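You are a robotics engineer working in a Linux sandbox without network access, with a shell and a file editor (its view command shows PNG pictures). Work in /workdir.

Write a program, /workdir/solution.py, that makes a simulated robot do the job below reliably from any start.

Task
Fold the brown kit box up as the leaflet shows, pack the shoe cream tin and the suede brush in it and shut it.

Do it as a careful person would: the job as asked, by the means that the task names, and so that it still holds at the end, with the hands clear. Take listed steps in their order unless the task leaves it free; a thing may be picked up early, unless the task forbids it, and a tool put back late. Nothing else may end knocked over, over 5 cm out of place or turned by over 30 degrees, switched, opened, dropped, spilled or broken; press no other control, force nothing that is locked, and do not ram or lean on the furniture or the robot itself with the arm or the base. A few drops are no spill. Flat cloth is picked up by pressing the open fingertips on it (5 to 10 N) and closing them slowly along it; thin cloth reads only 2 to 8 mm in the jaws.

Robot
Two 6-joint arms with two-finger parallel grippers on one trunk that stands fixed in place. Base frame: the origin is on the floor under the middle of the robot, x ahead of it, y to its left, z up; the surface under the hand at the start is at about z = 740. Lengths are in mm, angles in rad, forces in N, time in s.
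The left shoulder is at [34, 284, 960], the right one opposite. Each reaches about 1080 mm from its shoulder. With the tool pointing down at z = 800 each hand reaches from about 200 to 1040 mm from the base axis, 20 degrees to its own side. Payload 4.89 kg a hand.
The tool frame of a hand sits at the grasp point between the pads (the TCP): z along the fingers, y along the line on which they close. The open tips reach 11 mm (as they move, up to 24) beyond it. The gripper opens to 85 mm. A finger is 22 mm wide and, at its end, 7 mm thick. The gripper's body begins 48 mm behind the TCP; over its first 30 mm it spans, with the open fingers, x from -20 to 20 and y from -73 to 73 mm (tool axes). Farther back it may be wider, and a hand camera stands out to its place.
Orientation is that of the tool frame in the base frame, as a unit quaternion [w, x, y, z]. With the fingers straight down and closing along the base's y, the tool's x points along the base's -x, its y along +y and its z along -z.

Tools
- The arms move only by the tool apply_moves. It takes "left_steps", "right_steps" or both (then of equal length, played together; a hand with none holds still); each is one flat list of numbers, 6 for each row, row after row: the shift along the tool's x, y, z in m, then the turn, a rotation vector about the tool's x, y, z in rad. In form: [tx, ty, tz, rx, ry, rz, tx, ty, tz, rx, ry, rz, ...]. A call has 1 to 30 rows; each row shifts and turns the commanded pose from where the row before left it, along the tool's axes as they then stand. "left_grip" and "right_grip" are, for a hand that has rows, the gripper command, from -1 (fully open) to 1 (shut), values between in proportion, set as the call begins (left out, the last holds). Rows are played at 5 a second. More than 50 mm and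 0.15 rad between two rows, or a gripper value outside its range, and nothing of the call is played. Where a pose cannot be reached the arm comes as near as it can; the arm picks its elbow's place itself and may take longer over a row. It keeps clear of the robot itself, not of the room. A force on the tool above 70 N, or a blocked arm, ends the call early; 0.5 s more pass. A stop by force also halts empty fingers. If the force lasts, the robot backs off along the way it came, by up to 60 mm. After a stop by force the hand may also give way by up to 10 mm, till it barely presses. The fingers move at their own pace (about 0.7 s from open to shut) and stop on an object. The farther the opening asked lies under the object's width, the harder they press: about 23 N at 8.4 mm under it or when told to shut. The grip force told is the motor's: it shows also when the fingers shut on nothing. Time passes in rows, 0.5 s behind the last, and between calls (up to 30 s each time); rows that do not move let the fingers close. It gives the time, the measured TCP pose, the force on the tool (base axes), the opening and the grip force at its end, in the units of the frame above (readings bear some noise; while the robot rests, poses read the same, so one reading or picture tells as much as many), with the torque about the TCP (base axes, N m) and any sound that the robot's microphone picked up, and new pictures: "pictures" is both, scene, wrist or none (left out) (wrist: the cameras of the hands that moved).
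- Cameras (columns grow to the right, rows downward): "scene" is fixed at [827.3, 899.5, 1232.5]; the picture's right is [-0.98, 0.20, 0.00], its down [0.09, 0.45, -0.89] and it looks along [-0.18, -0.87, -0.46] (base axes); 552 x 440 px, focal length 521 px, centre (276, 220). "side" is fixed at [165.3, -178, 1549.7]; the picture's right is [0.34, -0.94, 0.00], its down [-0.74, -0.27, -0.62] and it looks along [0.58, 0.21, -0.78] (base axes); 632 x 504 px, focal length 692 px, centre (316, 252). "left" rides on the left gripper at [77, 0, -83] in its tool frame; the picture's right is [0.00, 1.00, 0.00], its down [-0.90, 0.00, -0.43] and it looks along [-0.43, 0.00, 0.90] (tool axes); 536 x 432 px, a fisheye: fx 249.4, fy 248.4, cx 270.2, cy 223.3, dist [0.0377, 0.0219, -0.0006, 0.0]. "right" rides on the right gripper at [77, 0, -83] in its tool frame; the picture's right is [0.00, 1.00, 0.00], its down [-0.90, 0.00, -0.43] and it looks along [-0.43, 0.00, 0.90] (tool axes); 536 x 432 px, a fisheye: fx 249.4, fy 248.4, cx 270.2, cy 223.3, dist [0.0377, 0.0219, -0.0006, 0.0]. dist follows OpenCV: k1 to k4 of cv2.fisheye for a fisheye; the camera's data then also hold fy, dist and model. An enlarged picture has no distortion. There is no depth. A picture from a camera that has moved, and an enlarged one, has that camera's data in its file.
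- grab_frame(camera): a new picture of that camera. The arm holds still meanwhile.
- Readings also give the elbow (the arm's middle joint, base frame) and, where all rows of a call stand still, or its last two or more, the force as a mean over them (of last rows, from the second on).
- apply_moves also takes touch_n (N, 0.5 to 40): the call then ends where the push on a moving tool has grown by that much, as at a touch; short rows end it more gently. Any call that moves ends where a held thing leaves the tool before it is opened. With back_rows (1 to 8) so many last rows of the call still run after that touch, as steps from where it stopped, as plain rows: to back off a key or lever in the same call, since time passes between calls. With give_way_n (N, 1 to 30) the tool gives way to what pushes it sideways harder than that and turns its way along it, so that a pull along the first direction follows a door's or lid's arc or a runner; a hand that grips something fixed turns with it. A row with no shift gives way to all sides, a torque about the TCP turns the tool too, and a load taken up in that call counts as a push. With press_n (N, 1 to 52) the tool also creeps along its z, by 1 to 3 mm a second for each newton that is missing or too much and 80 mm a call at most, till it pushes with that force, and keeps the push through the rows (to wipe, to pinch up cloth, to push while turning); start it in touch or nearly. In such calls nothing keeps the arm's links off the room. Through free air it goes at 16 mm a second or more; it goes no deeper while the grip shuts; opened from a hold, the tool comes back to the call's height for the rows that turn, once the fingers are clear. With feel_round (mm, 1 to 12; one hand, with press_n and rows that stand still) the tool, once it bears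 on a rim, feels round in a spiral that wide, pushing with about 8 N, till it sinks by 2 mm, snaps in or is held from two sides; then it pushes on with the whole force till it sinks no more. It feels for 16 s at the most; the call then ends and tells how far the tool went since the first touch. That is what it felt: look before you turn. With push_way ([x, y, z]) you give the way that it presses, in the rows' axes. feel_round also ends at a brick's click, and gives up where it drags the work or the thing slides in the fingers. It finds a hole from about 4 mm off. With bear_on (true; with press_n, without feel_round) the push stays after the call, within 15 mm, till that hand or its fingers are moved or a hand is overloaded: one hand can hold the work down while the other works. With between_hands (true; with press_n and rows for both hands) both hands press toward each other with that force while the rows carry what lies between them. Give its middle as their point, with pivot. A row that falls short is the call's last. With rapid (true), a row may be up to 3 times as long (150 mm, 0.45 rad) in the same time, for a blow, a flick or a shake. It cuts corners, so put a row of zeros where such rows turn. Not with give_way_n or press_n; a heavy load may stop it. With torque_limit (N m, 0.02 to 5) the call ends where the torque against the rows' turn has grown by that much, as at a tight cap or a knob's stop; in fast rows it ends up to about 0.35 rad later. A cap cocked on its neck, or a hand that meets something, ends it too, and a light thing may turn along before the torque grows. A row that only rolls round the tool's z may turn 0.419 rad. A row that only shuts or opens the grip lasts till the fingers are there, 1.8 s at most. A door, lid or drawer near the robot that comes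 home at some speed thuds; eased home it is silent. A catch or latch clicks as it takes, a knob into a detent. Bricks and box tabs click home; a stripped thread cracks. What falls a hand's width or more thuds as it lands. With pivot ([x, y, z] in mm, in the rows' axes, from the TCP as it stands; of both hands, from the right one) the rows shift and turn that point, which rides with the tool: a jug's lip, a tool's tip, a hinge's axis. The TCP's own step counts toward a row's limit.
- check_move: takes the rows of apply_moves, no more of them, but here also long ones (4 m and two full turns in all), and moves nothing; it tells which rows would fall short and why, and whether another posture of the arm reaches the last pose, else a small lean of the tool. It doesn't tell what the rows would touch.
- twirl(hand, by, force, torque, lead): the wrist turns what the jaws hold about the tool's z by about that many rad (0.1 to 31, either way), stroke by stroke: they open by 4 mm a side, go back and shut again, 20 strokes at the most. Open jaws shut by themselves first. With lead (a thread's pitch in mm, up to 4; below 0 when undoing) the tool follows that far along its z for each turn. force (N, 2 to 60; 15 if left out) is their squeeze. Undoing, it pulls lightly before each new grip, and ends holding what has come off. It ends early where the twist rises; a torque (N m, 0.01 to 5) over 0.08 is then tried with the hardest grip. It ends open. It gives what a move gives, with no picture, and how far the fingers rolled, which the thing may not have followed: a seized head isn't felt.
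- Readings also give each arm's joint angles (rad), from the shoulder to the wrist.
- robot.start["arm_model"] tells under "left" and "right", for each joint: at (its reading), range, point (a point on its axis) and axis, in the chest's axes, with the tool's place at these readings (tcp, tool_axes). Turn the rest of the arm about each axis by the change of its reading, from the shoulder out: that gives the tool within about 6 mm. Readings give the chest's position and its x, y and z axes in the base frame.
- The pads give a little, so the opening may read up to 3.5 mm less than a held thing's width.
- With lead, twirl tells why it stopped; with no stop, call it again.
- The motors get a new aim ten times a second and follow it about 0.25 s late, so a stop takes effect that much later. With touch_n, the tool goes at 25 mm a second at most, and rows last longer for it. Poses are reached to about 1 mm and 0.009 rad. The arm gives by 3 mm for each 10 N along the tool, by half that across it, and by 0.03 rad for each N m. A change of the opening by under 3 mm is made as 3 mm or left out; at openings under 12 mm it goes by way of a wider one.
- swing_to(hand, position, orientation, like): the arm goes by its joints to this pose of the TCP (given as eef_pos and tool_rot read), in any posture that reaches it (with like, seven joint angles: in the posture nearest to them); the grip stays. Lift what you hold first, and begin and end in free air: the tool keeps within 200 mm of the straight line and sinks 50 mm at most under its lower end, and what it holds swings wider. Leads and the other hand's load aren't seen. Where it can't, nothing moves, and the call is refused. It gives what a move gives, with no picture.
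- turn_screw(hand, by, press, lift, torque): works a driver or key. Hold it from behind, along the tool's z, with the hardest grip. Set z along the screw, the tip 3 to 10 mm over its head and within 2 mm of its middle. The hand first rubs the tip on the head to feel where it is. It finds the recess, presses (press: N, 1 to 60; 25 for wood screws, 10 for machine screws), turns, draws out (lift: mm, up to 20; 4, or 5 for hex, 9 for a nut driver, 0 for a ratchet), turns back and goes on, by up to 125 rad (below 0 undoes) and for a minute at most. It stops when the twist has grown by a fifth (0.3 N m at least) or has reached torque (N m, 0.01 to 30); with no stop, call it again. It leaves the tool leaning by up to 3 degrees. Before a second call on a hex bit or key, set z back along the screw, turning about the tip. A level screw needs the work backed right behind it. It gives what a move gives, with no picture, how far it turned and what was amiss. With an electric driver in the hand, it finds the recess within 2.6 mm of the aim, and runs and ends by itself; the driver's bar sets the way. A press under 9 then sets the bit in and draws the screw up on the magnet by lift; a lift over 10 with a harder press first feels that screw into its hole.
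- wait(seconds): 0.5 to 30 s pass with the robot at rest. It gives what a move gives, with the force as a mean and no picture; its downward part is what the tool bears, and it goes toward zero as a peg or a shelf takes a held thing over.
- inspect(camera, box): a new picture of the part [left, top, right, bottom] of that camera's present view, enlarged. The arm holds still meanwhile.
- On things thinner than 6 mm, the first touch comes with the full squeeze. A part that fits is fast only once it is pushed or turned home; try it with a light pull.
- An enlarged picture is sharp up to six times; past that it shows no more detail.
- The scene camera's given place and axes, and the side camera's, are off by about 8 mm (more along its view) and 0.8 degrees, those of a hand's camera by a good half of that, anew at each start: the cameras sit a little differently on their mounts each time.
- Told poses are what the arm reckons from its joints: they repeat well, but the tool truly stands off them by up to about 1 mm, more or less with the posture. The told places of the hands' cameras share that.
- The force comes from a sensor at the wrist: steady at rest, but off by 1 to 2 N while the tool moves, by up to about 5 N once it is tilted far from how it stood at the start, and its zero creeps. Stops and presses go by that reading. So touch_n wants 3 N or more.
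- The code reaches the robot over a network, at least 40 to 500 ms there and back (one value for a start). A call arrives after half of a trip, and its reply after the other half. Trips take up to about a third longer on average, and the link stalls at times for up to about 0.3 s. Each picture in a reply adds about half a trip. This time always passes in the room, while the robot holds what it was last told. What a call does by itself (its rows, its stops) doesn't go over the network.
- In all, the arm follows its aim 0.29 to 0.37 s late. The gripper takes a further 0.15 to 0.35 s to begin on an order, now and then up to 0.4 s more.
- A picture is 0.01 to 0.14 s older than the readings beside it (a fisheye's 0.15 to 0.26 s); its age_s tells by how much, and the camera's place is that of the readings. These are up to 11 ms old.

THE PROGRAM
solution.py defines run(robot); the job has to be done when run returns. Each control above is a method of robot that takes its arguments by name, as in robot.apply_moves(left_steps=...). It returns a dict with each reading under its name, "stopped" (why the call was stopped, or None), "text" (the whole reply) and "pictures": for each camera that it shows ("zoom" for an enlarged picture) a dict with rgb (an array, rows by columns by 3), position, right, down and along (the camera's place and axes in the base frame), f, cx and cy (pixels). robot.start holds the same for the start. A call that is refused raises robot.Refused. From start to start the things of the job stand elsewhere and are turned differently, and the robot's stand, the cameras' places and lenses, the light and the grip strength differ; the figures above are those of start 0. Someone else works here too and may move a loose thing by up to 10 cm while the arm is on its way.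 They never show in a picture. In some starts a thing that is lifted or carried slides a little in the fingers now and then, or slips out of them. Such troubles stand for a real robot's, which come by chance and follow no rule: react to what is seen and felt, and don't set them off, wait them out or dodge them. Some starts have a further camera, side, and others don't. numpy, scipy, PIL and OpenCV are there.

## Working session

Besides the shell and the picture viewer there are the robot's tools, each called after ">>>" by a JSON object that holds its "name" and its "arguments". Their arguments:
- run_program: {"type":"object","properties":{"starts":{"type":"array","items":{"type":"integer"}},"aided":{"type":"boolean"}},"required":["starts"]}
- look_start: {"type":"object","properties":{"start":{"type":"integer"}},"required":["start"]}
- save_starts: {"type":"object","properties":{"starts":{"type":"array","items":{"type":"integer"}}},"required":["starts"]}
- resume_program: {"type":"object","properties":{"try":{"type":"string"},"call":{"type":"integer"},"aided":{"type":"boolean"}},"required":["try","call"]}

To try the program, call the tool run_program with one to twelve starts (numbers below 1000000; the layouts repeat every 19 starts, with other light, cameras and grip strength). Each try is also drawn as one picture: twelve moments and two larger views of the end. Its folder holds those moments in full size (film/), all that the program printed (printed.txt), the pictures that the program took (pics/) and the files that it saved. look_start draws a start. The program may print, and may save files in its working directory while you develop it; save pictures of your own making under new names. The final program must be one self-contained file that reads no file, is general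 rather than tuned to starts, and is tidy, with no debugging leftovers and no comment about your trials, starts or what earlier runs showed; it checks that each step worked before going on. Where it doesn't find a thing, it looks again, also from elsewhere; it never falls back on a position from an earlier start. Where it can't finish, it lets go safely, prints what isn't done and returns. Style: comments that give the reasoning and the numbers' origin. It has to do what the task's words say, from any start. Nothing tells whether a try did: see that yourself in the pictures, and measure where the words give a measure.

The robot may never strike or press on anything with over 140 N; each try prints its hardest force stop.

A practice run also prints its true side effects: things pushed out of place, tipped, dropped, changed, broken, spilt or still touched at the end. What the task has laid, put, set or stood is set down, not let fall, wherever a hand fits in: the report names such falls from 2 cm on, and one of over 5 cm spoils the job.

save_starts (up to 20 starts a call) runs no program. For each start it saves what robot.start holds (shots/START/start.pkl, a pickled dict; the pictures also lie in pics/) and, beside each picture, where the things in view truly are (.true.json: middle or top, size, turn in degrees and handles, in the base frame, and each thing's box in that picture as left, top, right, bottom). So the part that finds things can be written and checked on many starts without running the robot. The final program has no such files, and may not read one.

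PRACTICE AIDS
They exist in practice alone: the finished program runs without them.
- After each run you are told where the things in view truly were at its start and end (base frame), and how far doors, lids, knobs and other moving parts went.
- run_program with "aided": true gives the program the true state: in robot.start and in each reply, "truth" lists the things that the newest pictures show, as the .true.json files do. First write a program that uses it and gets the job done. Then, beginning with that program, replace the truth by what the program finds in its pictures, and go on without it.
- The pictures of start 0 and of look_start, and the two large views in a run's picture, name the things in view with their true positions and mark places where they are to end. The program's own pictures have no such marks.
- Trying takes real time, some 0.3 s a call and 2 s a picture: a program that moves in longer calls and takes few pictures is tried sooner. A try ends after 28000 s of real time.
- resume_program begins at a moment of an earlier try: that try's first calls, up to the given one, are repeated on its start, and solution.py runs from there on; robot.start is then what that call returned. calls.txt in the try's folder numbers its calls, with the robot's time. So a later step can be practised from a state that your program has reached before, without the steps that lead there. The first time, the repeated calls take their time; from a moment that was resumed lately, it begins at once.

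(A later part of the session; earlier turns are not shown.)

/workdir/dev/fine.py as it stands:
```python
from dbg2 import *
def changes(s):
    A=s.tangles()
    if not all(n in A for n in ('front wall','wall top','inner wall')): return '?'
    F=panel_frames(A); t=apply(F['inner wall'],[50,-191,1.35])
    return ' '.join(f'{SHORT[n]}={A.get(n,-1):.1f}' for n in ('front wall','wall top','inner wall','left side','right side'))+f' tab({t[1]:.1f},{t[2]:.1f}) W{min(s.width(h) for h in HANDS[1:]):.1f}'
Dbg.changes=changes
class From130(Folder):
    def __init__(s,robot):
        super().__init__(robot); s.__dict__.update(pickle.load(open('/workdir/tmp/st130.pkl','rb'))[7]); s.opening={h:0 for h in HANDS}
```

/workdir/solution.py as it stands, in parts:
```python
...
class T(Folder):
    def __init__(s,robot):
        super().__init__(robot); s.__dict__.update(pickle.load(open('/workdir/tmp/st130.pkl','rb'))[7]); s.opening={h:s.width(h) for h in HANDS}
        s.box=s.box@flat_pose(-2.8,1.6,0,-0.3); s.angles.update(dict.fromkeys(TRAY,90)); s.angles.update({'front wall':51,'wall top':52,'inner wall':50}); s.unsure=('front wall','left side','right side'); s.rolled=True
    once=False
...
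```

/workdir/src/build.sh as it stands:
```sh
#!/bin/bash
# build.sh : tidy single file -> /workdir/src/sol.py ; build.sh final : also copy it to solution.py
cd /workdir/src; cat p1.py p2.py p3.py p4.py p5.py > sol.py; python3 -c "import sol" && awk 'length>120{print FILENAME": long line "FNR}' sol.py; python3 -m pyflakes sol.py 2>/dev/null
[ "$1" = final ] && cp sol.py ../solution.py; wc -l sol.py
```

>>> {"name": "resume_program", "arguments": {"try": "067_start130", "call": 201, "aided": true}}

```text
start 130: the program ran to its end; ended at 553 s after 39 calls; force stops 0; side effects: none; picture: runs/072_start130/film.png
truly, at the start (base frame, mm): brown kit box middle [681.0, 167.0, 741.0], turned -51.0 degrees; shoe cream tin middle [439.0, 59.0, 750.0], turned -159.0 degrees; brown kit box inside top [682.0, 168.0, 743.0], turned -51.0 degrees; suede brush middle [524.0, -5.0, 752.0], turned -64.0 degrees; brown kit box right front ear middle [673.0, 5.0, 741.0], turned to -0.0 degrees (shut 90.0, open 0.0); brown kit box inner wall middle [552.0, 65.0, 741.0], turned to -0.0 degrees (shut 90.0, open 0.0); brown kit box wall top middle [574.0, 83.0, 741.0], turned to -0.0 degrees (shut 90.0, open 0.0); brown kit box left back ear middle [688.0, 329.0, 741.0], turned to 0.0 degrees (shut 90.0, open 0.0); brown kit box front wall middle [597.0, 101.0, 741.0], turned to -0.0 degrees (shut 90.0, open 0.0); brown kit box left lid wing middle [777.0, 387.0, 741.0], turned to 0.0 degrees (shut 90.0, open 0.0); brown kit box left side middle [604.0, 263.0, 741.0], turned to 0.0 degrees (shut 90.0, open 0.0); brown kit box back wall middle [764.0, 234.0, 741.0], turned to -0.0 degrees (shut 90.0, open 0.0); brown kit box lid middle [844.0, 298.0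, 741.0], turned to 0.0 degrees (shut 90.0, open 0.0); brown kit box right side middle [757.0, 72.0, 741.0], turned to 0.0 degrees (shut 90.0, open 0.0); brown kit box left front ear middle [520.0, 196.0, 741.0], turned to -0.0 degrees (shut 90.0, open 0.0); brown kit box lid flap middle [921.0, 359.0, 741.0], turned to 0.0 degrees (shut 90.0, open 0.0)
truly, at the end (base frame, mm): brown kit box middle [632.0, 205.0, 741.0], turned -23.0 degrees; shoe cream tin middle [439.0, 59.0, 750.0], turned -159.0 degrees; brown kit box inside top [633.0, 206.0, 743.0], turned -23.0 degrees; suede brush middle [459.0, -23.0, 752.0], turned -68.0 degrees; brown kit box left side middle [543.0, 242.0, 767.0], turned to 89.0 degrees (shut 90.0, open 0.0); brown kit box left back ear middle [600.0, 305.0, 767.0], turned to 86.5 degrees (shut 90.0, open 0.0); brown kit box left front ear middle [540.0, 158.0, 768.0], turned to 89.6 degrees (shut 90.0, open 0.0); brown kit box wall top middle [602.0, 132.0, 793.0], turned to 87.0 degrees (shut 90.0, open 0.0); brown kit box inner wall middle [603.0, 136.0, 768.0], turned to 92.2 degrees (shut 90.0, open 0.0); brown kit box back wall middle [674.0, 304.0, 742.0], turned to 0.1 degrees (shut 90.0, open 0.0); brown kit box front wall middle [601.0, 129.0, 767.0], turned to 89.4 degrees (shut 90.0, open 0.0); brown kit box right front ear middle [664.0, 106.0, 767.0], turned to 89.6 degrees (shut 90.0, open 0.0); brown kit box right back ear middle [726.0, 252.0, 767.0], turned to 86.1 degrees (shut 90.0, open 0.0); brown kit box right side middle [722.0, 167.0, 767.0], turned to 89.1 degrees (shut 90.0, open 0.0); brown kit box left lid wing middle [611.0, 444.0, 742.0], turned to 0.0 degrees (shut 90.0, open 0.0); brown kit box lid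 middle [713.0, 398.0, 742.0], turned to -0.1 degrees (shut 90.0, open 0.0)
truly, parts that move: brown kit box right front ear turns from 90 (shut) to 0 (open) degrees: -0 at the start, -0 to 106.4 on the way, 89.6 at the end; brown kit box inner wall turns from 90 (shut) to 0 (open) degrees: -0 at the start, -0 to 109.7 on the way, 92.2 at the end; brown kit box wall top turns from 90 (shut) to 0 (open) degrees: -0 at the start, -0 to 87 on the way, 87 at the end; brown kit box left back ear turns from 90 (shut) to 0 (open) degrees: 0 at the start, 0 to 86.5 on the way, 86.5 at the end; brown kit box front wall turns from 90 (shut) to 0 (open) degrees: -0 at the start, -0 to 90.5 on the way, 89.4 at the end; brown kit box left lid wing turns from 90 (shut) to 0 (open) degrees: 0 at the start, 0 to 0 on the way, 0 at the end; brown kit box left side turns from 90 (shut) to 0 (open) degrees: 0 at the start, 0 to 89.7 on the way, 89 at the end; brown kit box back wall turns from 90 (shut) to 0 (open) degrees: -0 at the start, -0 to 0.3 on the way, 0.1 at the end
```

```bash
cd /workdir && cat runs/072_start130/log.txt | cut -c1-160 | head -75; grep -n "" runs/068_start130/calls.txt | tail -2
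```

```text
== 7 front wall up and rolled over @0 t=473 cpu=1
 RETRY front wall up and rolled over: resumed
 [4] LOOK b [0.91, 0.95, 0.8] (0.0,-0.3,0.1) d(-0.9,-0.6,0.3) LS=82/82 RS=83/83 FW=51/51 IW=50/60
 plan 22 [('r', ''), ('l', 0)]
 [10] LOOK b [0.97] (-0.5,-0.6,-0.0) d(-0.4,-0.0,0.3) IW=49/60
 [11] front:1473 L(-96.7,30.2,3.8) F(-0.1,-0.0,0.2) w45 FW=50.9 WT=53.0 IW=60.3 LS=82.1 RS=82.9 tab(-62.5,61.4) W70.9 d(-0.4,-0.0,0.3)
 [12] front:1474 L(-96.5,30.3,3.7) F(-0.4,0.1,0.1) w3 FW=50.8 WT=53.0 IW=60.3 LS=89.7 RS=82.9 tab(-62.6,61.4) W70.9 d(-0.5,-0.5,0.2)
 [13] bear:1189 L(-96.6,30.5,0.8) F(1.7,-0.6,33.3) w3 FW=50.8 WT=53.0 IW=60.3 LS=89.2 RS=82.9 tab(-62.6,61.4) W70.9 d(-0.4,-0.4,0.0)
 [16] LOOK b [0.96] (-0.2,-0.2,-0.2) d(-0.2,-0.2,0.2) IW=52/60
 [17] retake_wall:1430 R(34.7,-52.6,47.7) F(1.7,-3.1,0.5) w72 FW=81.2 WT=46.4 IW=55.0 LS=89.2 RS=82.7 tab(-33.8,54.6) W71.6 d(-0.2,-0.2,0.2)
 [18] retake_wall:1432 R(34.9,-56.6,48.1) F(-0.7,-1.5,-0.5) w62 FW=82.6 WT=45.4 IW=54.2 LS=89.2 RS=82.1 tab(-32.5,55.1) W61.9 d(-0.2,-0.2,0.2)
 [19] retake_wall:1432 R(35.1,-62.1,48.9) F(1.0,-1.5,0.5) w53 FW=82.5 WT=45.1 IW=54.2 LS=89.2 RS=81.9 tab(-32.7,55.5) W52.6 d(-0.2,-0.2,0.2)
 [20] retake_wall:1432 R(34.9,-65.9,48.3) F(1.3,-1.2,-0.7) w45 FW=82.5 WT=44.9 IW=54.1 LS=89.2 RS=81.7 tab(-32.7,55.8) W44.6 d(-0.2,-0.2,0.2)
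 [21] retake_wall:1433 R(34.9,-64.6,40.5) F(0.1,-1.7,-0.1) w45 FW=84.8 WT=50.7 IW=65.9 LS=89.1 RS=87.0 tab(-33.5,37.9) W44.6 d(-0.2,-0.2,0.2)
 [22] close_wall:1439 R(34.7,-64.0,33.8) F(-0.9,-1.2,1.8) w45 FW=85.2 WT=56.1 IW=67.8 LS=89.1 RS=86.1 tab(-35.6,31.2) W44.6 d(-0.3,-0.3,0.3)
 [23] close_wall:1439 R(35.5,-65.5,26.4) F(0.2,0.6,1.6) w38 FW=87.3 WT=60.7 IW=74.7 LS=89.1 RS=86.1 tab(-40.5,20.7) W38.5 d(-0.3,-0.3,0.3)
 [24] close_wall:1439 R(35.0,-69.4,19.0) F(-0.8,1.3,1.0) w32 FW=87.8 WT=70.6 IW=78.8 LS=89.1 RS=87.6 tab(-49.5,11.3) W32.0 d(-0.3,-0.3,0.3)
 [25] close_wall:1439 R(35.1,-71.0,9.5) F(-0.6,0.9,1.7) w28 FW=88.4 WT=72.6 IW=86.8 LS=89.1 RS=87.8 tab(-57.3,6.6) W28.4 d(-0.3,-0.3,0.3)
 [26] close_wall:1447 R(35.0,-78.0,9.2) F(0.2,4.4,0.3) w9 FW=90.0 WT=70.4 IW=109.7 LS=89.1 RS=88.4 tab(-75.6,2.9) W9.4 d(-0.3,-0.3,0.3)
 [27] seat_tabs:1457 R(35.2,-78.9,12.9) F(-0.7,0.7,0.2) w24 FW=89.7 WT=73.9 IW=105.0 LS=89.1 RS=88.5 tab(-74.4,2.5) W24.5 d(-0.4,-0.3,0.1)
 [28] seat_tabs:1458 R(35.2,-78.1,69.0) F(-0.5,0.2,0.0) w24 FW=89.7 WT=75.0 IW=103.9 LS=89.1 RS=88.5 tab(-74.3,2.4) W24.5 d(-0.4,-0.3,0.1)
 [29] seat_tabs:1459 R(35.5,-77.0,63.6) F(-0.6,0.1,0.6)  FW=89.6 WT=75.4 IW=103.6 LS=89.1 RS=88.5 tab(-74.4,2.4) W0.0 d(-0.4,-0.3,0.1)
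 [30] seat_tabs:1462 R(34.9,-75.4,54.9) F(-0.8,0.0,1.5)  FW=89.6 WT=76.5 IW=102.5 LS=89.1 RS=88.6 tab(-74.4,2.2) W0.0 d(-0.4,-0.3,0.1)
  ![31]  heard: click, click
 [31] seat_tabs:1462 R(34.9,-75.1,54.0) F(-0.7,-0.6,9.7)  FW=89.5 WT=80.8 IW=98.3 LS=89.1 RS=88.7 tab(-74.4,1.8) W0.0 d(-0.2,-0.2,0.2)
 [32] seat_tabs:1462 R(34.7,-74.2,53.7) F(-1.6,-0.7,17.6)  FW=90.5 WT=81.9 IW=97.3 LS=89.1 RS=88.8 tab(-74.4,1.5) W0.0 d(-0.2,-0.2,0.2)
 [33] seat_tabs:1462 R(34.8,-74.1,53.2) F(-3.2,-0.3,23.1)  FW=90.5 WT=86.6 IW=92.6 LS=89.1 RS=89.1 tab(-74.4,1.0) W0.0 d(-0.2,-0.2,0.2)
 [34] seat_tabs:1465 R(34.9,-76.1,74.9) F(-0.1,-0.3,-0.8)  FW=89.4 WT=87.0 IW=92.2 LS=89.1 RS=89.1 tab(-74.4,1.1) W0.0 d(-0.2,-0.2,0.2)
 [35] release:784 L(-99.6,30.4,-3.3) F(-0.5,0.5,18.4) w35 FW=89.4 WT=87.0 IW=92.2 LS=89.0 RS=89.1 tab(-74.4,1.1) W0.0 d(0.8,-0.3,0.3)
 [39] LOOK b [0.98, 0.98, 0.89] (-0.1,-0.3,-0.3) d(0.8,0.0,0.6) FW=91/89 WT=51/87 IW=50/92
END 39 t=552 BW=0 FW=89 IW=92 LBE=86 LFE=90 LW=0 LS=89 LID=-0 RBE=86 RFE=90 RS=89 WT=87
206:206 484.6 s grab_frame
207:207 484.9 s grab_frame
```

```bash
cd /workdir; sed -i "s/flat_pose(-2.8,1.6,0,-0.3)/flat_pose(-2.3,-0.4,0,0.2)/; s/{'front wall':51,'wall top':52,'inner wall':50}/{'front wall':90,'wall top':88,'inner wall':90}/" solution.py; cat solution.py
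```

```text
import sys; sys.path.insert(0,'/workdir/dev')
from fine import *
class T(Folder):
    def __init__(s,robot):
        super().__init__(robot); s.__dict__.update(pickle.load(open('/workdir/tmp/st130.pkl','rb'))[7]); s.opening={h:s.width(h) for h in HANDS}
        s.box=s.box@flat_pose(-2.3,-0.4,0,0.2); s.angles.update(dict.fromkeys(TRAY,90)); s.angles.update({'front wall':90,'wall top':88,'inner wall':90}); s.unsure=('front wall','left side','right side'); s.rolled=True
    once=False
    def front(s):
        if not s.once: s.once=True; raise Failed('resumed')
        return super().front()
def run(robot): drive(robot,T,resume=('../tmp/empty',7),until=7,most=1)
```

>>> {"name": "resume_program", "arguments": {"try": "068_start130", "call": 207, "aided": true}}

```text
start 130: the program ran to its end; ended at 562 s after 39 calls; force stops 0; side effects: none; picture: runs/073_start130/film.png
truly, at the start (base frame, mm): brown kit box middle [681.0, 167.0, 741.0], turned -51.0 degrees; shoe cream tin middle [439.0, 59.0, 750.0], turned -159.0 degrees; brown kit box inside top [682.0, 168.0, 743.0], turned -51.0 degrees; suede brush middle [524.0, -5.0, 752.0], turned -64.0 degrees; brown kit box right front ear middle [673.0, 5.0, 741.0], turned to -0.0 degrees (shut 90.0, open 0.0); brown kit box inner wall middle [552.0, 65.0, 741.0], turned to -0.0 degrees (shut 90.0, open 0.0); brown kit box wall top middle [574.0, 83.0, 741.0], turned to -0.0 degrees (shut 90.0, open 0.0); brown kit box left back ear middle [688.0, 329.0, 741.0], turned to 0.0 degrees (shut 90.0, open 0.0); brown kit box front wall middle [597.0, 101.0, 741.0], turned to -0.0 degrees (shut 90.0, open 0.0); brown kit box left lid wing middle [777.0, 387.0, 741.0],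 turned to 0.0 degrees (shut 90.0, open 0.0); brown kit box left side middle [604.0, 263.0, 741.0], turned to 0.0 degrees (shut 90.0, open 0.0); brown kit box back wall middle [764.0, 234.0, 741.0], turned to -0.0 degrees (shut 90.0, open 0.0); brown kit box lid middle [844.0, 298.0, 741.0], turned to 0.0 degrees (shut 90.0, open 0.0); brown kit box right side middle [757.0, 72.0, 741.0], turned to 0.0 degrees (shut 90.0, open 0.0); brown kit box left front ear middle [520.0, 196.0, 741.0], turned to -0.0 degrees (shut 90.0, open 0.0); brown kit box lid flap middle [921.0, 359.0, 741.0], turned to 0.0 degrees (shut 90.0, open 0.0)
truly, at the end (base frame, mm): brown kit box middle [632.0, 204.0, 741.0], turned -22.0 degrees; shoe cream tin middle [439.0, 59.0, 750.0], turned -159.0 degrees; brown kit box inside top [632.0, 205.0, 743.0], turned -22.0 degrees; suede brush middle [459.0, -23.0, 752.0], turned -68.0 degrees; brown kit box left side middle [542.0, 241.0, 767.0], turned to 89.2 degrees (shut 90.0, open 0.0); brown kit box left back ear middle [599.0, 304.0, 767.0], turned to 86.5 degrees (shut 90.0, open 0.0); brown kit box left front ear middle [539.0, 157.0, 767.0], turned to 89.6 degrees (shut 90.0, open 0.0); brown kit box wall top middle [602.0, 131.0, 793.0], turned to 88.0 degrees (shut 90.0, open 0.0); brown kit box inner wall middle [603.0, 135.0, 768.0], turned to 91.2 degrees (shut 90.0, open 0.0); brown kit box back wall middle [673.0, 303.0, 742.0], turned to 0.1 degrees (shut 90.0, open 0.0); brown kit box front wall middle [600.0, 128.0, 767.0], turned to 89.4 degrees (shut 90.0, open 0.0); brown kit box right front ear middle [664.0, 105.0, 767.0], turned to 89.6 degrees (shut 90.0, open 0.0); brown kit box right back ear middle [725.0,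 252.0, 767.0], turned to 86.1 degrees (shut 90.0, open 0.0); brown kit box right side middle [721.0, 167.0, 767.0], turned to 89.1 degrees (shut 90.0, open 0.0); brown kit box left lid wing middle [610.0, 443.0, 742.0], turned to 0.0 degrees (shut 90.0, open 0.0); brown kit box lid middle [711.0, 397.0, 742.0], turned to -0.1 degrees (shut 90.0, open 0.0)
truly, parts that move: brown kit box right front ear turns from 90 (shut) to 0 (open) degrees: -0 at the start, -0 to 90.8 on the way, 89.6 at the end; brown kit box inner wall turns from 90 (shut) to 0 (open) degrees: -0 at the start, -0 to 110 on the way, 91.2 at the end; brown kit box wall top turns from 90 (shut) to 0 (open) degrees: -0 at the start, -0 to 97.6 on the way, 88 at the end; brown kit box left back ear turns from 90 (shut) to 0 (open) degrees: 0 at the start, 0 to 86.6 on the way, 86.5 at the end; brown kit box front wall turns from 90 (shut) to 0 (open) degrees: -0 at the start, -0 to 90.6 on the way, 89.4 at the end; brown kit box left lid wing turns from 90 (shut) to 0 (open) degrees: 0 at the start, 0 to 0 on the way, 0 at the end; brown kit box left side turns from 90 (shut) to 0 (open) degrees: 0 at the start, 0 to 90.1 on the way, 89.2 at the end; brown kit box back wall turns from 90 (shut) to 0 (open) degrees: -0 at the start, -0.1 to 0.3 on the way, 0.1 at the end
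```

```bash
cd /workdir && src/build.sh final && diff bak/sol_064.py solution.py; cp solution.py bak/sol_074.py
```

```text
1868 sol.py
1157a1158,1163
> def leaning(astride, y, z, opening, lean=20):
>     """Astride the front wall with the outer pad at y. The lean lifts the inner pad over the inner wall's edge."""
>     corner = pose(position=(0, y, z))
>     return corner @ pose(rot(X, lean)) @ inv(corner) @ astride(y + opening, z, opening)
> 
> 
1163a1170
>         self.rolled = False  # whether both creases of the front wall's top have been bent
1353c1360,1363
<         """Poses in which the jaws hold a side just past the upright, with their tips 4 mm over the table."""
---
>         """Poses in which the jaws hold a side upright, with their tips 4 mm over the table.
> 
>         A side that leans in by 1.5 degrees or more catches under the end of the front wall's top.
>         """
1355c1365
<             R = rot(Y, -1.5 * sx) @ upright(camera, Y * np.sign(y), lean)
---
>             R = upright(camera, Y * np.sign(y), lean)
1376,1378c1386,1391
<                 poses = [tip(113, 0, sx * 16), tip(-45, 55, opening=50),
<                          astride(-43, 55, part=0.5), astride(-40, 55), astride(-50, 17)]
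<                 yield Option(0, hand, poses, 50, [None], (hand, tip, astride, sx))
---
>                 if self.rolled:
>                     poses, opening = self.wall_arc(astride)[::4], 70
>                 else:
>                     poses, opening = [tip(113, 0, sx * 16), tip(-45, 55, opening=50), astride(-43, 55, part=0.5)], 50
>                 poses += [astride(-40, 55), astride(-50, 17)]
>                 yield Option(0, hand, poses, opening, [None], (hand, tip, astride, sx))
1384,1385c1397,1398
<     def roll_wall(self, hand, tip):
<         """Pushes the raised front wall upright, then bends the inner wall level.
---
>     def roll_wall(self, hand, tip, astride):
>         """Pushes the raised front wall upright, bends the inner wall level, and gets astride both.
1400a1414,1423
>         # One finger keeps the inner wall down while the hand opens and swivels round it.
>         self.go(hand, tip(-45, WALL_TOP), mm=8)
>         self.go(hand, tip(-45, WALL_TOP, opening=50), rest=3, opening=50)
>         self.go(hand, [astride(-48 + 8 * part, WALL_TOP, part=part) for part in np.linspace(0, 1, 7)])
>         self.go(hand, astride(-40, 42), mm=5, rest=3)
> 
>     def wall_arc(self, astride):
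>         """The outer pad's way from 8 degrees outside the front wall to the upright, 8 mm below the wall's top."""
>         return [leaning(astride, -86 - 53 * cos(angle), max(6, 51 * sin(angle) - 8), 70)
>                 for angle in np.linspace(self.angles['front wall'] - 8, 90, 5)]
1402,1403c1425,1426
<     def close_wall(self, hand, astride, stations):
<         """Goes down astride the wall while the jaws close, which swings the inner wall down. Returns the wall's y.
---
>     def retake_wall(self, hand, astride):
>         """Comes down astride a wall that has been rolled before, and pushes it upright with the outer pad.
1405c1428
<         A station is the inner pad's y, the tips' height and the opening.
---
>         The jaws close by small steps, since they go at their own pace and not in time with the hand.
1407c1430,1437
<         for y, z, opening in (*stations, (-56, 10, 28)):
---
>         self.go(hand, self.wall_arc(astride), mm=8)
>         for opening in (61, 52, 44):
>             self.go(hand, leaning(astride, -86, 43, opening), rest=3, opening=opening)
>         self.go(hand, [leaning(astride, -85, 43, 44, lean) for lean in (14, 7, 0)], mm=5)
> 
>     def close_wall(self, hand, astride):
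>         """Goes down astride the wall while the jaws close, which swings the inner wall down. Returns the wall's y."""
>         for y, z, opening in ((-41, 36, 44), (-46, 28, 38), (-53, 20, 31), (-56, 10, 28)):
1410a1441,1443
>             if self.force(hand)[2] > 18:  # the creases alone take under 8 N
>                 raise Failed('the inner wall does not go down')
>         self.rolled = True
1437,1439c1470,1472
<         wall, bent = self.angles.get('front wall', 0), self.angles.get('inner wall', 0) > 30
<         stands, outside = wall > 80, FRONT_REACH + 8
<         self.approach({holder: shifted(stand, UP * 70), worker: tip(outside, 55, sx * 16)}, {holder: 45, worker: 0})
---
>         wall = self.angles.get('front wall', 0)
>         ready = shifted(self.wall_arc(astride)[0], UP * 70) if self.rolled else tip(FRONT_REACH + 8, 55, sx * 16)
>         self.approach({holder: shifted(stand, UP * 70), worker: ready}, {holder: 45, worker: 70 * self.rolled})
1443c1476
<         self.angles['left side' if sx < 0 else 'right side'] = 91
---
>         self.angles['left side' if sx < 0 else 'right side'] = 90
1446,1450c1479,1480
<         if stands:
<             self.go(worker, [tip(outside, 80), tip(-45, 80)])
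<         elif bent:  # the finger pushes the wall upright by its face and rides over the top
<             self.go(worker, [tip(outside, 12), tip(55, 12)])
<             self.go(worker, [tip(35, 24), tip(15, 40), tip(CARD / 2, 46), tip(-2, 54), tip(-22, 53)], mm=4, rest=2)
---
>         if self.rolled:
>             self.retake_wall(worker, astride)
1455,1462c1485,1486
<             self.roll_wall(worker, tip)
<         # One finger keeps the inner wall down while the hand opens and swivels round it.
<         z = 80 if stands else WALL_TOP
<         self.go(worker, tip(-45, z), mm=8)
<         self.go(worker, tip(-45, z, opening=50), rest=3, opening=50)
<         self.go(worker, [astride(-48 + 8 * part, z, part=part) for part in np.linspace(0, 1, 7)])
<         stations = [(-53, 70, 31)] if stands else [(-40, 42, 50), (-41, 36, 44), (-46, 28, 38)]
<         self.seat_tabs(worker, astride, self.close_wall(worker, astride, stations + [(-53, 20, 31)]))
---
>             self.roll_wall(worker, tip, astride)
>         self.seat_tabs(worker, astride, self.close_wall(worker, astride))
1467c1491
<         if self.angles['front wall'] > 80 and ('click' in self.heard or stands):
---
>         if self.angles['front wall'] > 80 and ('click' in self.heard or wall > 80):
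```

>>> {"name": "run_program", "arguments": {"starts": [136,137,138,139,140,141,142,143,144,145,146,149]}}

```text
start 136: the program ran to its end; ended at 843 s after 392 calls; force stops 0; side effects: none; picture: runs/074_start136/film.png
truly, at the start (base frame, mm): brown kit box middle [630.0, 25.0, 741.0], turned -69.0 degrees; shoe cream tin middle [416.0, -151.0, 750.0], turned -99.0 degrees; brown kit box inside top [631.0, 26.0, 743.0], turned -69.0 degrees; suede brush middle [484.0, -266.0, 752.0], turned 136.0 degrees; brown kit box right front ear middle [573.0, -127.0, 741.0], turned to -0.0 degrees (shut 90.0, open 0.0); brown kit box right side middle [673.0, -89.0, 741.0], turned to 0.0 degrees (shut 90.0, open 0.0); brown kit box left side middle [586.0, 140.0, 741.0], turned to 0.0 degrees (shut 90.0, open 0.0); brown kit box inner wall middle [476.0, -33.0, 741.0], turned to -0.0 degrees (shut 90.0, open 0.0); brown kit box left front ear middle [486.0, 101.0, 741.0], turned to -0.0 degrees (shut 90.0, open 0.0); brown kit box wall top middle [502.0, -23.0, 741.0], turned to -0.0 degrees (shut 90.0, open 0.0); brown kit box front wall middle [529.0, -13.0, 741.0], turned to -0.0 degrees (shut 90.0, open 0.0); brown kit box left back ear middle [686.0, 177.0, 741.0], turned to 0.0 degrees (shut 90.0, open 0.0); leaflet middle [902.0, -233.0, 873.0], turned -134.0 degrees; brown kit box right back ear middle [773.0, -51.0, 741.0], turned to 0.0 degrees (shut 90.0, open 0.0); brown kit box back wall middle [730.0, 64.0, 741.0], turned to -0.0 degrees (shut 90.0, open 0.0); brown kit box left lid wing middle [789.0, 205.0, 741.0], turned to 0.0 degrees (shut 90.0, open 0.0)
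truly, at the end (base frame, mm): brown kit box middle [621.0, 23.0, 741.0], turned -69.0 degrees; shoe cream tin middle [637.0, -19.0, 753.0], turned -18.0 degrees; brown kit box inside top [623.0, 24.0, 743.0], turned -69.0 degrees; suede brush middle [607.0, 58.0, 755.0], turned 20.0 degrees; brown kit box wall top middle [548.0, -5.0, 793.0], turned to 89.7 degrees (shut 90.0, open 0.0); brown kit box lid middle [628.0, 26.0, 792.0], turned to 92.5 degrees (shut 90.0, open 0.0); brown kit box lid flap middle [556.0, -2.0, 771.0], turned to 87.2 degrees (shut 90.0, open 0.0); brown kit box inner wall middle [552.0, -3.0, 767.0], turned to 89.5 degrees (shut 90.0, open 0.0); brown kit box front wall middle [545.0, -6.0, 767.0], turned to 89.4 degrees (shut 90.0, open 0.0); brown kit box left front ear middle [524.0, 59.0, 767.0], turned to 89.6 degrees (shut 90.0, open 0.0); brown kit box right front ear middle [572.0, -68.0, 767.0], turned to 89.6 degrees (shut 90.0, open 0.0); brown kit box left lid wing middle [592.0, 111.0, 773.0], turned to 89.8 degrees (shut 90.0, open 0.0); brown kit box right lid wing middle [658.0, -62.0, 773.0], turned to 89.1 degrees (shut 90.0, open 0.0); brown kit box right side middle [656.0, -67.0, 767.0], turned to 89.7 degrees (shut 90.0, open 0.0); brown kit box left side middle [587.0, 114.0, 767.0], turned to 89.3 degrees (shut 90.0, open 0.0); brown kit box back wall middle [699.0, 53.0, 767.0], turned to 87.5 degrees (shut 90.0, open 0.0)
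truly, parts that move: brown kit box right front ear turns from 90 (shut) to 0 (open) degrees: -0 at the start, -17.4 to 161.6 on the way, 89.6 at the end; brown kit box right side turns from 90 (shut) to 0 (open) degrees: 0 at the start, 0 to 142.6 on the way, 89.7 at the end; brown kit box left side turns from 90 (shut) to 0 (open) degrees: 0 at the start, 0 to 144.6 on the way, 89.3 at the end; brown kit box inner wall turns from 90 (shut) to 0 (open) degrees: -0 at the start, -0 to 109.5 on the way, 89.5 at the end; brown kit box left front ear turns from 90 (shut) to 0 (open) degrees: -0 at the start, -22.8 to 163.2 on the way, 89.6 at the end; brown kit box wall top turns from 90 (shut) to 0 (open) degrees: -0 at the start, -0 to 98.1 on the way, 89.7 at the end; brown kit box front wall turns from 90 (shut) to 0 (open) degrees: -0 at the start, -0 to 91.2 on the way, 89.4 at the end; brown kit box left back ear turns from 90 (shut) to 0 (open) degrees: 0 at the start, -22.7 to 164 on the way, 89.4 at the end
The box is folded, packed and shut.

start 137: the program ran to its end; ended at 868 s after 395 calls; force stops 0; side effects: none; picture: runs/074_start137/film.png
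truly, at the start (base frame, mm): brown kit box middle [746.0, 65.0, 741.0], turned -41.0 degrees; shoe cream tin middle [542.0, -84.0, 750.0], turned -118.0 degrees; brown kit box inside top [747.0, 66.0, 743.0], turned -41.0 degrees; suede brush middle [559.0, -184.0, 752.0], turned 67.0 degrees; brown kit box left front ear middle [583.0, 63.0, 741.0], turned to -0.0 degrees (shut 90.0, open 0.0); brown kit box left side middle [653.0, 145.0, 741.0], turned to 0.0 degrees (shut 90.0, open 0.0); brown kit box right front ear middle [768.0, -96.0, 741.0], turned to -0.0 degrees (shut 90.0, open 0.0); brown kit box inner wall middle [638.0, -60.0, 741.0], turned to -0.0 degrees (shut 90.0, open 0.0); brown kit box wall top middle [657.0, -38.0, 741.0], turned to -0.0 degrees (shut 90.0, open 0.0); brown kit box left back ear middle [723.0, 225.0, 741.0], turned to 0.0 degrees (shut 90.0, open 0.0); brown kit box front wall middle [676.0, -16.0, 741.0], turned to -0.0 degrees (shut 90.0, open 0.0); brown kit box back wall middle [816.0, 146.0, 741.0], turned to -0.0 degrees (shut 90.0, open 0.0); brown kit box right side middle [838.0, -15.0, 741.0], turned to 0.0 degrees (shut 90.0, open 0.0); brown kit box left lid wing middle [800.0, 299.0, 741.0], turned to 0.0 degrees (shut 90.0, open 0.0)
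truly, at the end (base frame, mm): brown kit box middle [718.0, -40.0, 741.0], turned 1.0 degrees; shoe cream tin middle [761.0, -40.0, 753.0], turned 93.0 degrees; brown kit box inside top [718.0, -39.0, 743.0], turned 1.0 degrees; suede brush middle [682.0, -46.0, 755.0], turned -88.0 degrees; brown kit box wall top middle [720.0, -119.0, 793.0], turned to 89.5 degrees (shut 90.0, open 0.0); brown kit box lid middle [718.0, -35.0, 791.0], turned to 91.3 degrees (shut 90.0, open 0.0); brown kit box lid flap middle [719.0, -111.0, 768.0], turned to 88.8 degrees (shut 90.0, open 0.0); brown kit box inner wall middle [719.0, -115.0, 767.0], turned to 89.7 degrees (shut 90.0, open 0.0); brown kit box front wall middle [720.0, -122.0, 767.0], turned to 89.4 degrees (shut 90.0, open 0.0); brown kit box right front ear middle [787.0, -117.0, 767.0], turned to 89.6 degrees (shut 90.0, open 0.0); brown kit box left front ear middle [652.0, -120.0, 767.0], turned to 89.6 degrees (shut 90.0, open 0.0); brown kit box left lid wing middle [627.0, -40.0, 771.0], turned to 93.9 degrees (shut 90.0, open 0.0); brown kit box right lid wing middle [810.0, -36.0, 771.0], turned to 90.8 degrees (shut 90.0, open 0.0); brown kit box right side middle [815.0, -38.0, 767.0], turned to 89.3 degrees (shut 90.0, open 0.0); brown kit box left side middle [621.0, -42.0, 767.0], turned to 89.7 degrees (shut 90.0, open 0.0); brown kit box back wall middle [716.0, 41.0, 767.0], turned to 89.8 degrees (shut 90.0, open 0.0)
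truly, parts that move: brown kit box left front ear turns from 90 (shut) to 0 (open) degrees: -0 at the start, -25 to 169.6 on the way, 89.6 at the end; brown kit box left side turns from 90 (shut) to 0 (open) degrees: 0 at the start, 0 to 145.4 on the way, 89.7 at the end; brown kit box right front ear turns from 90 (shut) to 0 (open) degrees: -0 at the start, -15.8 to 160.9 on the way, 89.6 at the end; brown kit box inner wall turns from 90 (shut) to 0 (open) degrees: -0 at the start, -0 to 108.9 on the way, 89.7 at the end; brown kit box wall top turns from 90 (shut) to 0 (open) degrees: -0 at the start, -0 to 96.4 on the way, 89.5 at the end; brown kit box left back ear turns from 90 (shut) to 0 (open) degrees: 0 at the start, -24.9 to 163.8 on the way, 89.6 at the end; brown kit box front wall turns from 90 (shut) to 0 (open) degrees: -0 at the start, -0 to 91.3 on the way, 89.4 at the end; brown kit box back wall turns from 90 (shut) to 0 (open) degrees: -0 at the start, -0.1 to 90.5 on the way, 89.8 at the end
The box is folded, packed and shut.

start 138: the program ran to its end; ended at 834 s after 380 calls; force stops 0; side effects: none; picture: runs/074_start138/film.png
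truly, at the start (base frame, mm): brown kit box middle [700.0, 132.0, 741.0], turned -28.0 degrees; shoe cream tin middle [481.0, -33.0, 750.0], turned -144.0 degrees; brown kit box inside top [701.0, 134.0, 743.0], turned -28.0 degrees; suede brush middle [620.0, -144.0, 752.0], turned -79.0 degrees; brown kit box left back ear middle [643.0, 284.0, 741.0], turned to 0.0 degrees (shut 90.0, open 0.0); brown kit box left side middle [592.0, 190.0, 741.0], turned to 0.0 degrees (shut 90.0, open 0.0); brown kit box left lid wing middle [702.0, 372.0, 741.0], turned to 0.0 degrees (shut 90.0, open 0.0); brown kit box left front ear middle [542.0, 95.0, 741.0], turned to -0.0 degrees (shut 90.0, open 0.0); brown kit box back wall middle [751.0, 227.0, 741.0], turned to -0.0 degrees (shut 90.0, open 0.0); brown kit box lid middle [799.0, 317.0, 741.0], turned to -0.0 degrees (shut 90.0, open 0.0); brown kit box inner wall middle [623.0, -13.0, 741.0], turned to -0.0 degrees (shut 90.0, open 0.0); brown kit box wall top middle [636.0, 12.0, 741.0], turned to -0.0 degrees (shut 90.0, open 0.0); brown kit box front wall middle [650.0, 38.0, 741.0], turned to -0.0 degrees (shut 90.0, open 0.0); brown kit box lid flap middle [845.0, 403.0, 741.0], turned to 0.0 degrees (shut 90.0, open 0.0); brown kit box right front ear middle [757.0, -20.0, 741.0], turned to -0.0 degrees (shut 90.0, open 0.0)
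truly, at the end (base frame, mm): brown kit box middle [691.0, 28.0, 741.0], turned 1.0 degrees; shoe cream tin middle [735.0, 26.0, 753.0], turned 9.0 degrees; brown kit box inside top [691.0, 30.0, 743.0], turned 1.0 degrees; suede brush middle [652.0, 26.0, 755.0], turned -88.0 degrees; brown kit box wall top middle [693.0, -50.0, 793.0], turned to 86.9 degrees (shut 90.0, open 0.0); brown kit box lid middle [691.0, 35.0, 793.0], turned to 92.4 degrees (shut 90.0, open 0.0); brown kit box lid flap middle [693.0, -42.0, 772.0], turned to 87.3 degrees (shut 90.0, open 0.0); brown kit box inner wall middle [693.0, -47.0, 768.0], turned to 92.3 degrees (shut 90.0, open 0.0); brown kit box front wall middle [693.0, -54.0, 767.0], turned to 89.4 degrees (shut 90.0, open 0.0); brown kit box left front ear middle [626.0, -52.0, 767.0], turned to 89.6 degrees (shut 90.0, open 0.0); brown kit box right front ear middle [761.0, -49.0, 767.0], turned to 89.6 degrees (shut 90.0, open 0.0); brown kit box left lid wing middle [599.0, 30.0, 773.0], turned to 90.6 degrees (shut 90.0, open 0.0); brown kit box right lid wing middle [783.0, 34.0, 773.0], turned to 89.9 degrees (shut 90.0, open 0.0); brown kit box left side middle [595.0, 26.0, 767.0], turned to 89.8 degrees (shut 90.0, open 0.0); brown kit box right side middle [788.0, 30.0, 767.0], turned to 89.2 degrees (shut 90.0, open 0.0); brown kit box back wall middle [689.0, 111.0, 767.0], turned to 87.5 degrees (shut 90.0, open 0.0)
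truly, parts that move: brown kit box left back ear turns from 90 (shut) to 0 (open) degrees: 0 at the start, -18.5 to 163.4 on the way, 89.4 at the end; brown kit box left side turns from 90 (shut) to 0 (open) degrees: 0 at the start, 0 to 143 on the way, 89.8 at the end; brown kit box left lid wing turns from 90 (shut) to 0 (open) degrees: 0 at the start, 0 to 166.2 on the way, 90.6 at the end; brown kit box left front ear turns from 90 (shut) to 0 (open) degrees: -0 at the start, -18.5 to 163.2 on the way, 89.6 at the end; brown kit box back wall turns from 90 (shut) to 0 (open) degrees: -0 at the start, -0 to 90.5 on the way, 87.5 at the end; brown kit box lid turns from 90 (shut) to 0 (open) degrees: -0 at the start, -0.8 to 92.4 on the way, 92.4 at the end; brown kit box inner wall turns from 90 (shut) to 0 (open) degrees: -0 at the start, -0 to 109.5 on the way, 92.3 at the end; brown kit box wall top turns from 90 (shut) to 0 (open) degrees: -0 at the start, -0 to 97.6 on the way, 86.9 at the end
The box is folded, packed and shut.

start 139: the program ran to its end; ended at 774 s after 377 calls; force stops 0; side effects: none; picture: runs/074_start139/film.png
truly, at the start (base frame, mm): brown kit box middle [620.0, 88.0, 741.0], turned -55.0 degrees; shoe cream tin middle [395.0, -33.0, 750.0], turned -147.0 degrees; brown kit box inside top [622.0, 89.0, 743.0], turned -55.0 degrees; suede brush middle [420.0, -164.0, 752.0], turned -61.0 degrees; brown kit box left side middle [550.0, 188.0, 741.0], turned to 0.0 degrees (shut 90.0, open 0.0); brown kit box left back ear middle [638.0, 250.0, 741.0], turned to 0.0 degrees (shut 90.0, open 0.0); brown kit box left front ear middle [462.0, 127.0, 741.0], turned to -0.0 degrees (shut 90.0, open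 0.0); brown kit box left lid wing middle [730.0, 302.0, 741.0], turned to 0.0 degrees (shut 90.0, open 0.0); leaflet middle [843.0, -138.0, 873.0], turned -138.0 degrees; brown kit box back wall middle [708.0, 150.0, 741.0], turned to -0.0 degrees (shut 90.0, open 0.0); brown kit box right front ear middle [603.0, -73.0, 741.0], turned to -0.0 degrees (shut 90.0, open 0.0); brown kit box front wall middle [533.0, 27.0, 741.0], turned to -0.0 degrees (shut 90.0, open 0.0); brown kit box lid middle [792.0, 209.0, 741.0], turned to 0.0 degrees (shut 90.0, open 0.0); brown kit box wall top middle [509.0, 10.0, 741.0], turned to -0.0 degrees (shut 90.0, open 0.0); brown kit box inner wall middle [486.0, -6.0, 741.0], turned to -0.0 degrees (shut 90.0, open 0.0); brown kit box right side middle [691.0, -12.0, 741.0], turned to 0.0 degrees (shut 90.0, open 0.0)
truly, at the end (base frame, mm): brown kit box middle [556.0, 44.0, 741.0], turned -44.0 degrees; shoe cream tin middle [588.0, 12.0, 753.0], turned -41.0 degrees; brown kit box inside top [557.0, 45.0, 743.0], turned -44.0 degrees; suede brush middle [530.0, 71.0, 755.0], turned -134.0 degrees; brown kit box wall top middle [501.0, -12.0, 793.0], turned to 89.2 degrees (shut 90.0, open 0.0); brown kit box lid middle [560.0, 47.0, 792.0], turned to 90.4 degrees (shut 90.0, open 0.0); brown kit box lid flap middle [506.0, -7.0, 771.0], turned to 89.7 degrees (shut 90.0, open 0.0); brown kit box inner wall middle [504.0, -10.0, 768.0], turned to 90.0 degrees (shut 90.0, open 0.0); brown kit box front wall middle [499.0, -15.0, 767.0], turned to 89.4 degrees (shut 90.0, open 0.0); brown kit box right front ear middle [549.0, -60.0, 767.0], turned to 89.6 degrees (shut 90.0, open 0.0); brown kit box left front ear middle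 [453.0, 35.0, 767.0], turned to 89.6 degrees (shut 90.0, open 0.0); brown kit box right lid wing middle [623.0, -19.0, 773.0], turned to 91.2 degrees (shut 90.0, open 0.0); brown kit box left lid wing middle [492.0, 109.0, 773.0], turned to 91.8 degrees (shut 90.0, open 0.0); brown kit box right side middle [625.0, -24.0, 767.0], turned to 89.2 degrees (shut 90.0, open 0.0); brown kit box left side middle [487.0, 111.0, 767.0], turned to 89.8 degrees (shut 90.0, open 0.0); brown kit box back wall middle [613.0, 102.0, 767.0], turned to 89.7 degrees (shut 90.0, open 0.0)
truly, parts that move: brown kit box left side turns from 90 (shut) to 0 (open) degrees: 0 at the start, 0 to 144.8 on the way, 89.8 at the end; brown kit box left back ear turns from 90 (shut) to 0 (open) degrees: 0 at the start, -23.3 to 162.1 on the way, 89.6 at the end; brown kit box left front ear turns from 90 (shut) to 0 (open) degrees: -0 at the start, -23.3 to 163.2 on the way, 89.6 at the end; brown kit box left lid wing turns from 90 (shut) to 0 (open) degrees: 0 at the start, 0 to 165.5 on the way, 91.8 at the end; brown kit box back wall turns from 90 (shut) to 0 (open) degrees: -0 at the start, -0.1 to 90.5 on the way, 89.7 at the end; brown kit box right front ear turns from 90 (shut) to 0 (open) degrees: -0 at the start, -13.4 to 166.9 on the way, 89.6 at the end; brown kit box front wall turns from 90 (shut) to 0 (open) degrees: -0 at the start, -0 to 91.3 on the way, 89.4 at the end; brown kit box lid turns from 90 (shut) to 0 (open) degrees: 0 at the start, -0.8 to 90.4 on the way, 90.4 at the end
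The box is folded, packed and shut.

start 140: the program ran to its end; ended at 888 s after 365 calls; force stops 0; side effects: none; picture: runs/074_start140/film.png
truly, at the start (base frame, mm): brown kit box middle [624.0, 24.0, 741.0], turned -58.0 degrees; shoe cream tin middle [435.0, -154.0, 750.0], turned -134.0 degrees; brown kit box inside top [626.0, 25.0, 743.0], turned -58.0 degrees; suede brush middle [486.0, -241.0, 752.0], turned -68.0 degrees; brown kit box right front ear middle [597.0, -136.0, 741.0], turned to -0.0 degrees (shut 90.0, open 0.0); brown kit box left side middle [560.0, 128.0, 741.0], turned to 0.0 degrees (shut 90.0, open 0.0); brown kit box right side middle [689.0, -80.0, 741.0], turned to 0.0 degrees (shut 90.0, open 0.0); brown kit box left front ear middle [469.0, 71.0, 741.0], turned to -0.0 degrees (shut 90.0, open 0.0); brown kit box left back ear middle [651.0, 184.0, 741.0], turned to 0.0 degrees (shut 90.0, open 0.0); brown kit box front wall middle [533.0, -32.0, 741.0], turned to -0.0 degrees (shut 90.0, open 0.0); brown kit box back wall middle [716.0, 80.0, 741.0], turned to -0.0 degrees (shut 90.0, open 0.0); brown kit box wall top middle [509.0, -48.0, 741.0], turned to -0.0 degrees (shut 90.0, open 0.0); leaflet middle [952.0, -111.0, 873.0], turned -133.0 degrees; brown kit box inner wall middle [484.0, -63.0, 741.0], turned to -0.0 degrees (shut 90.0, open 0.0); brown kit box right back ear middle [779.0, -24.0, 741.0], turned to 0.0 degrees (shut 90.0, open 0.0); brown kit box left lid wing middle [747.0, 230.0, 741.0], turned to 0.0 degrees (shut 90.0, open 0.0)
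truly, at the end (base frame, mm): brown kit box middle [617.0, 19.0, 741.0], turned -59.0 degrees; shoe cream tin middle [640.0, -21.0, 753.0], turned 48.0 degrees; brown kit box inside top [619.0, 19.0, 743.0], turned -59.0 degrees; suede brush middle [598.0, 50.0, 755.0], turned -149.0 degrees; brown kit box wall top middle [550.0, -22.0, 793.0], turned to 89.6 degrees (shut 90.0, open 0.0); brown kit box lid middle [622.0, 22.0, 792.0], turned to 91.0 degrees (shut 90.0, open 0.0); brown kit box lid flap middle [557.0, -18.0, 771.0], turned to 89.0 degrees (shut 90.0, open 0.0); brown kit box inner wall middle [553.0, -20.0, 767.0], turned to 89.6 degrees (shut 90.0, open 0.0); brown kit box front wall middle [547.0, -24.0, 767.0], turned to 89.4 degrees (shut 90.0, open 0.0); brown kit box left front ear middle [515.0, 35.0, 767.0], turned to 89.6 degrees (shut 90.0, open 0.0); brown kit box right front ear middle [585.0, -80.0, 767.0], turned to 89.6 degrees (shut 90.0, open 0.0); brown kit box left lid wing middle [572.0, 98.0, 773.0], turned to 92.1 degrees (shut 90.0, open 0.0); brown kit box right lid wing middle [667.0, -58.0, 773.0], turned to 91.4 degrees (shut 90.0, open 0.0); brown kit box left side middle [567.0, 101.0, 767.0], turned to 89.4 degrees (shut 90.0, open 0.0); brown kit box right side middle [668.0, -64.0, 767.0], turned to 89.2 degrees (shut 90.0, open 0.0); brown kit box back wall middle [687.0, 61.0, 767.0], turned to 89.2 degrees (shut 90.0, open 0.0)
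truly, parts that move: brown kit box right front ear turns from 90 (shut) to 0 (open) degrees: -0 at the start, -14.3 to 163.5 on the way, 89.6 at the end; brown kit box left side turns from 90 (shut) to 0 (open) degrees: 0 at the start, 0 to 144.6 on the way, 89.4 at the end; brown kit box right side turns from 90 (shut) to 0 (open) degrees: 0 at the start, 0 to 141.5 on the way, 89.2 at the end; brown kit box left front ear turns from 90 (shut) to 0 (open) degrees: -0 at the start, -22.8 to 163.4 on the way, 89.6 at the end; brown kit box left back ear turns from 90 (shut) to 0 (open) degrees: 0 at the start, -22.8 to 162 on the way, 89.6 at the end; brown kit box front wall turns from 90 (shut) to 0 (open) degrees: -0 at the start, -0 to 91.2 on the way, 89.4 at the end; brown kit box back wall turns from 90 (shut) to 0 (open) degrees: -0 at the start, -0 to 90.5 on the way, 89.2 at the end; brown kit box wall top turns from 90 (shut) to 0 (open) degrees: -0 at the start, -0 to 97.6 on the way, 89.6 at the end
The box is folded, packed and shut.

start 141: the program ran to its end; ended at 950 s after 395 calls; force stops 0; side effects: none; picture: runs/074_start141/film.png
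truly, at the start (base frame, mm): brown kit box middle [627.0, -33.0, 741.0], turned -12.0 degrees; shoe cream tin middle [369.0, -175.0, 750.0], turned -132.0 degrees; brown kit box inside top [627.0, -31.0, 743.0], turned -12.0 degrees; suede brush middle [448.0, -224.0, 752.0], turned 68.0 degrees; leaflet middle [806.0, -257.0, 873.0], turned -134.0 degrees; brown kit box left lid wing middle [560.0, 198.0, 741.0], turned to 0.0 degrees (shut 90.0, open 0.0); brown kit box left back ear middle [528.0, 96.0, 741.0], turned to 0.0 degrees (shut 90.0, open 0.0); brown kit box inner wall middle [594.0, -194.0, 741.0], turned to -0.0 degrees (shut 90.0, open 0.0); brown kit box wall top middle [599.0, -166.0, 741.0], turned to -0.0 degrees (shut 90.0, open 0.0); brown kit box lid middle [669.0, 172.0, 741.0], turned to -0.0 degrees (shut 90.0, open 0.0); brown kit box back wall middle [648.0, 72.0, 741.0], turned to -0.0 degrees (shut 90.0, open 0.0); brown kit box front wall middle [605.0, -138.0, 741.0], turned to -0.0 degrees (shut 90.0, open 0.0); brown kit box right front ear middle [725.0, -163.0, 741.0], turned to -0.0 degrees (shut 90.0, open 0.0); brown kit box left side middle [507.0, -9.0, 741.0], turned to 0.0 degrees (shut 90.0, open 0.0); brown kit box lid flap middle [688.0, 268.0, 741.0], turned to 0.0 degrees (shut 90.0, open 0.0); brown kit box left front ear middle [486.0, -114.0, 741.0], turned to -0.0 degrees (shut 90.0, open 0.0)
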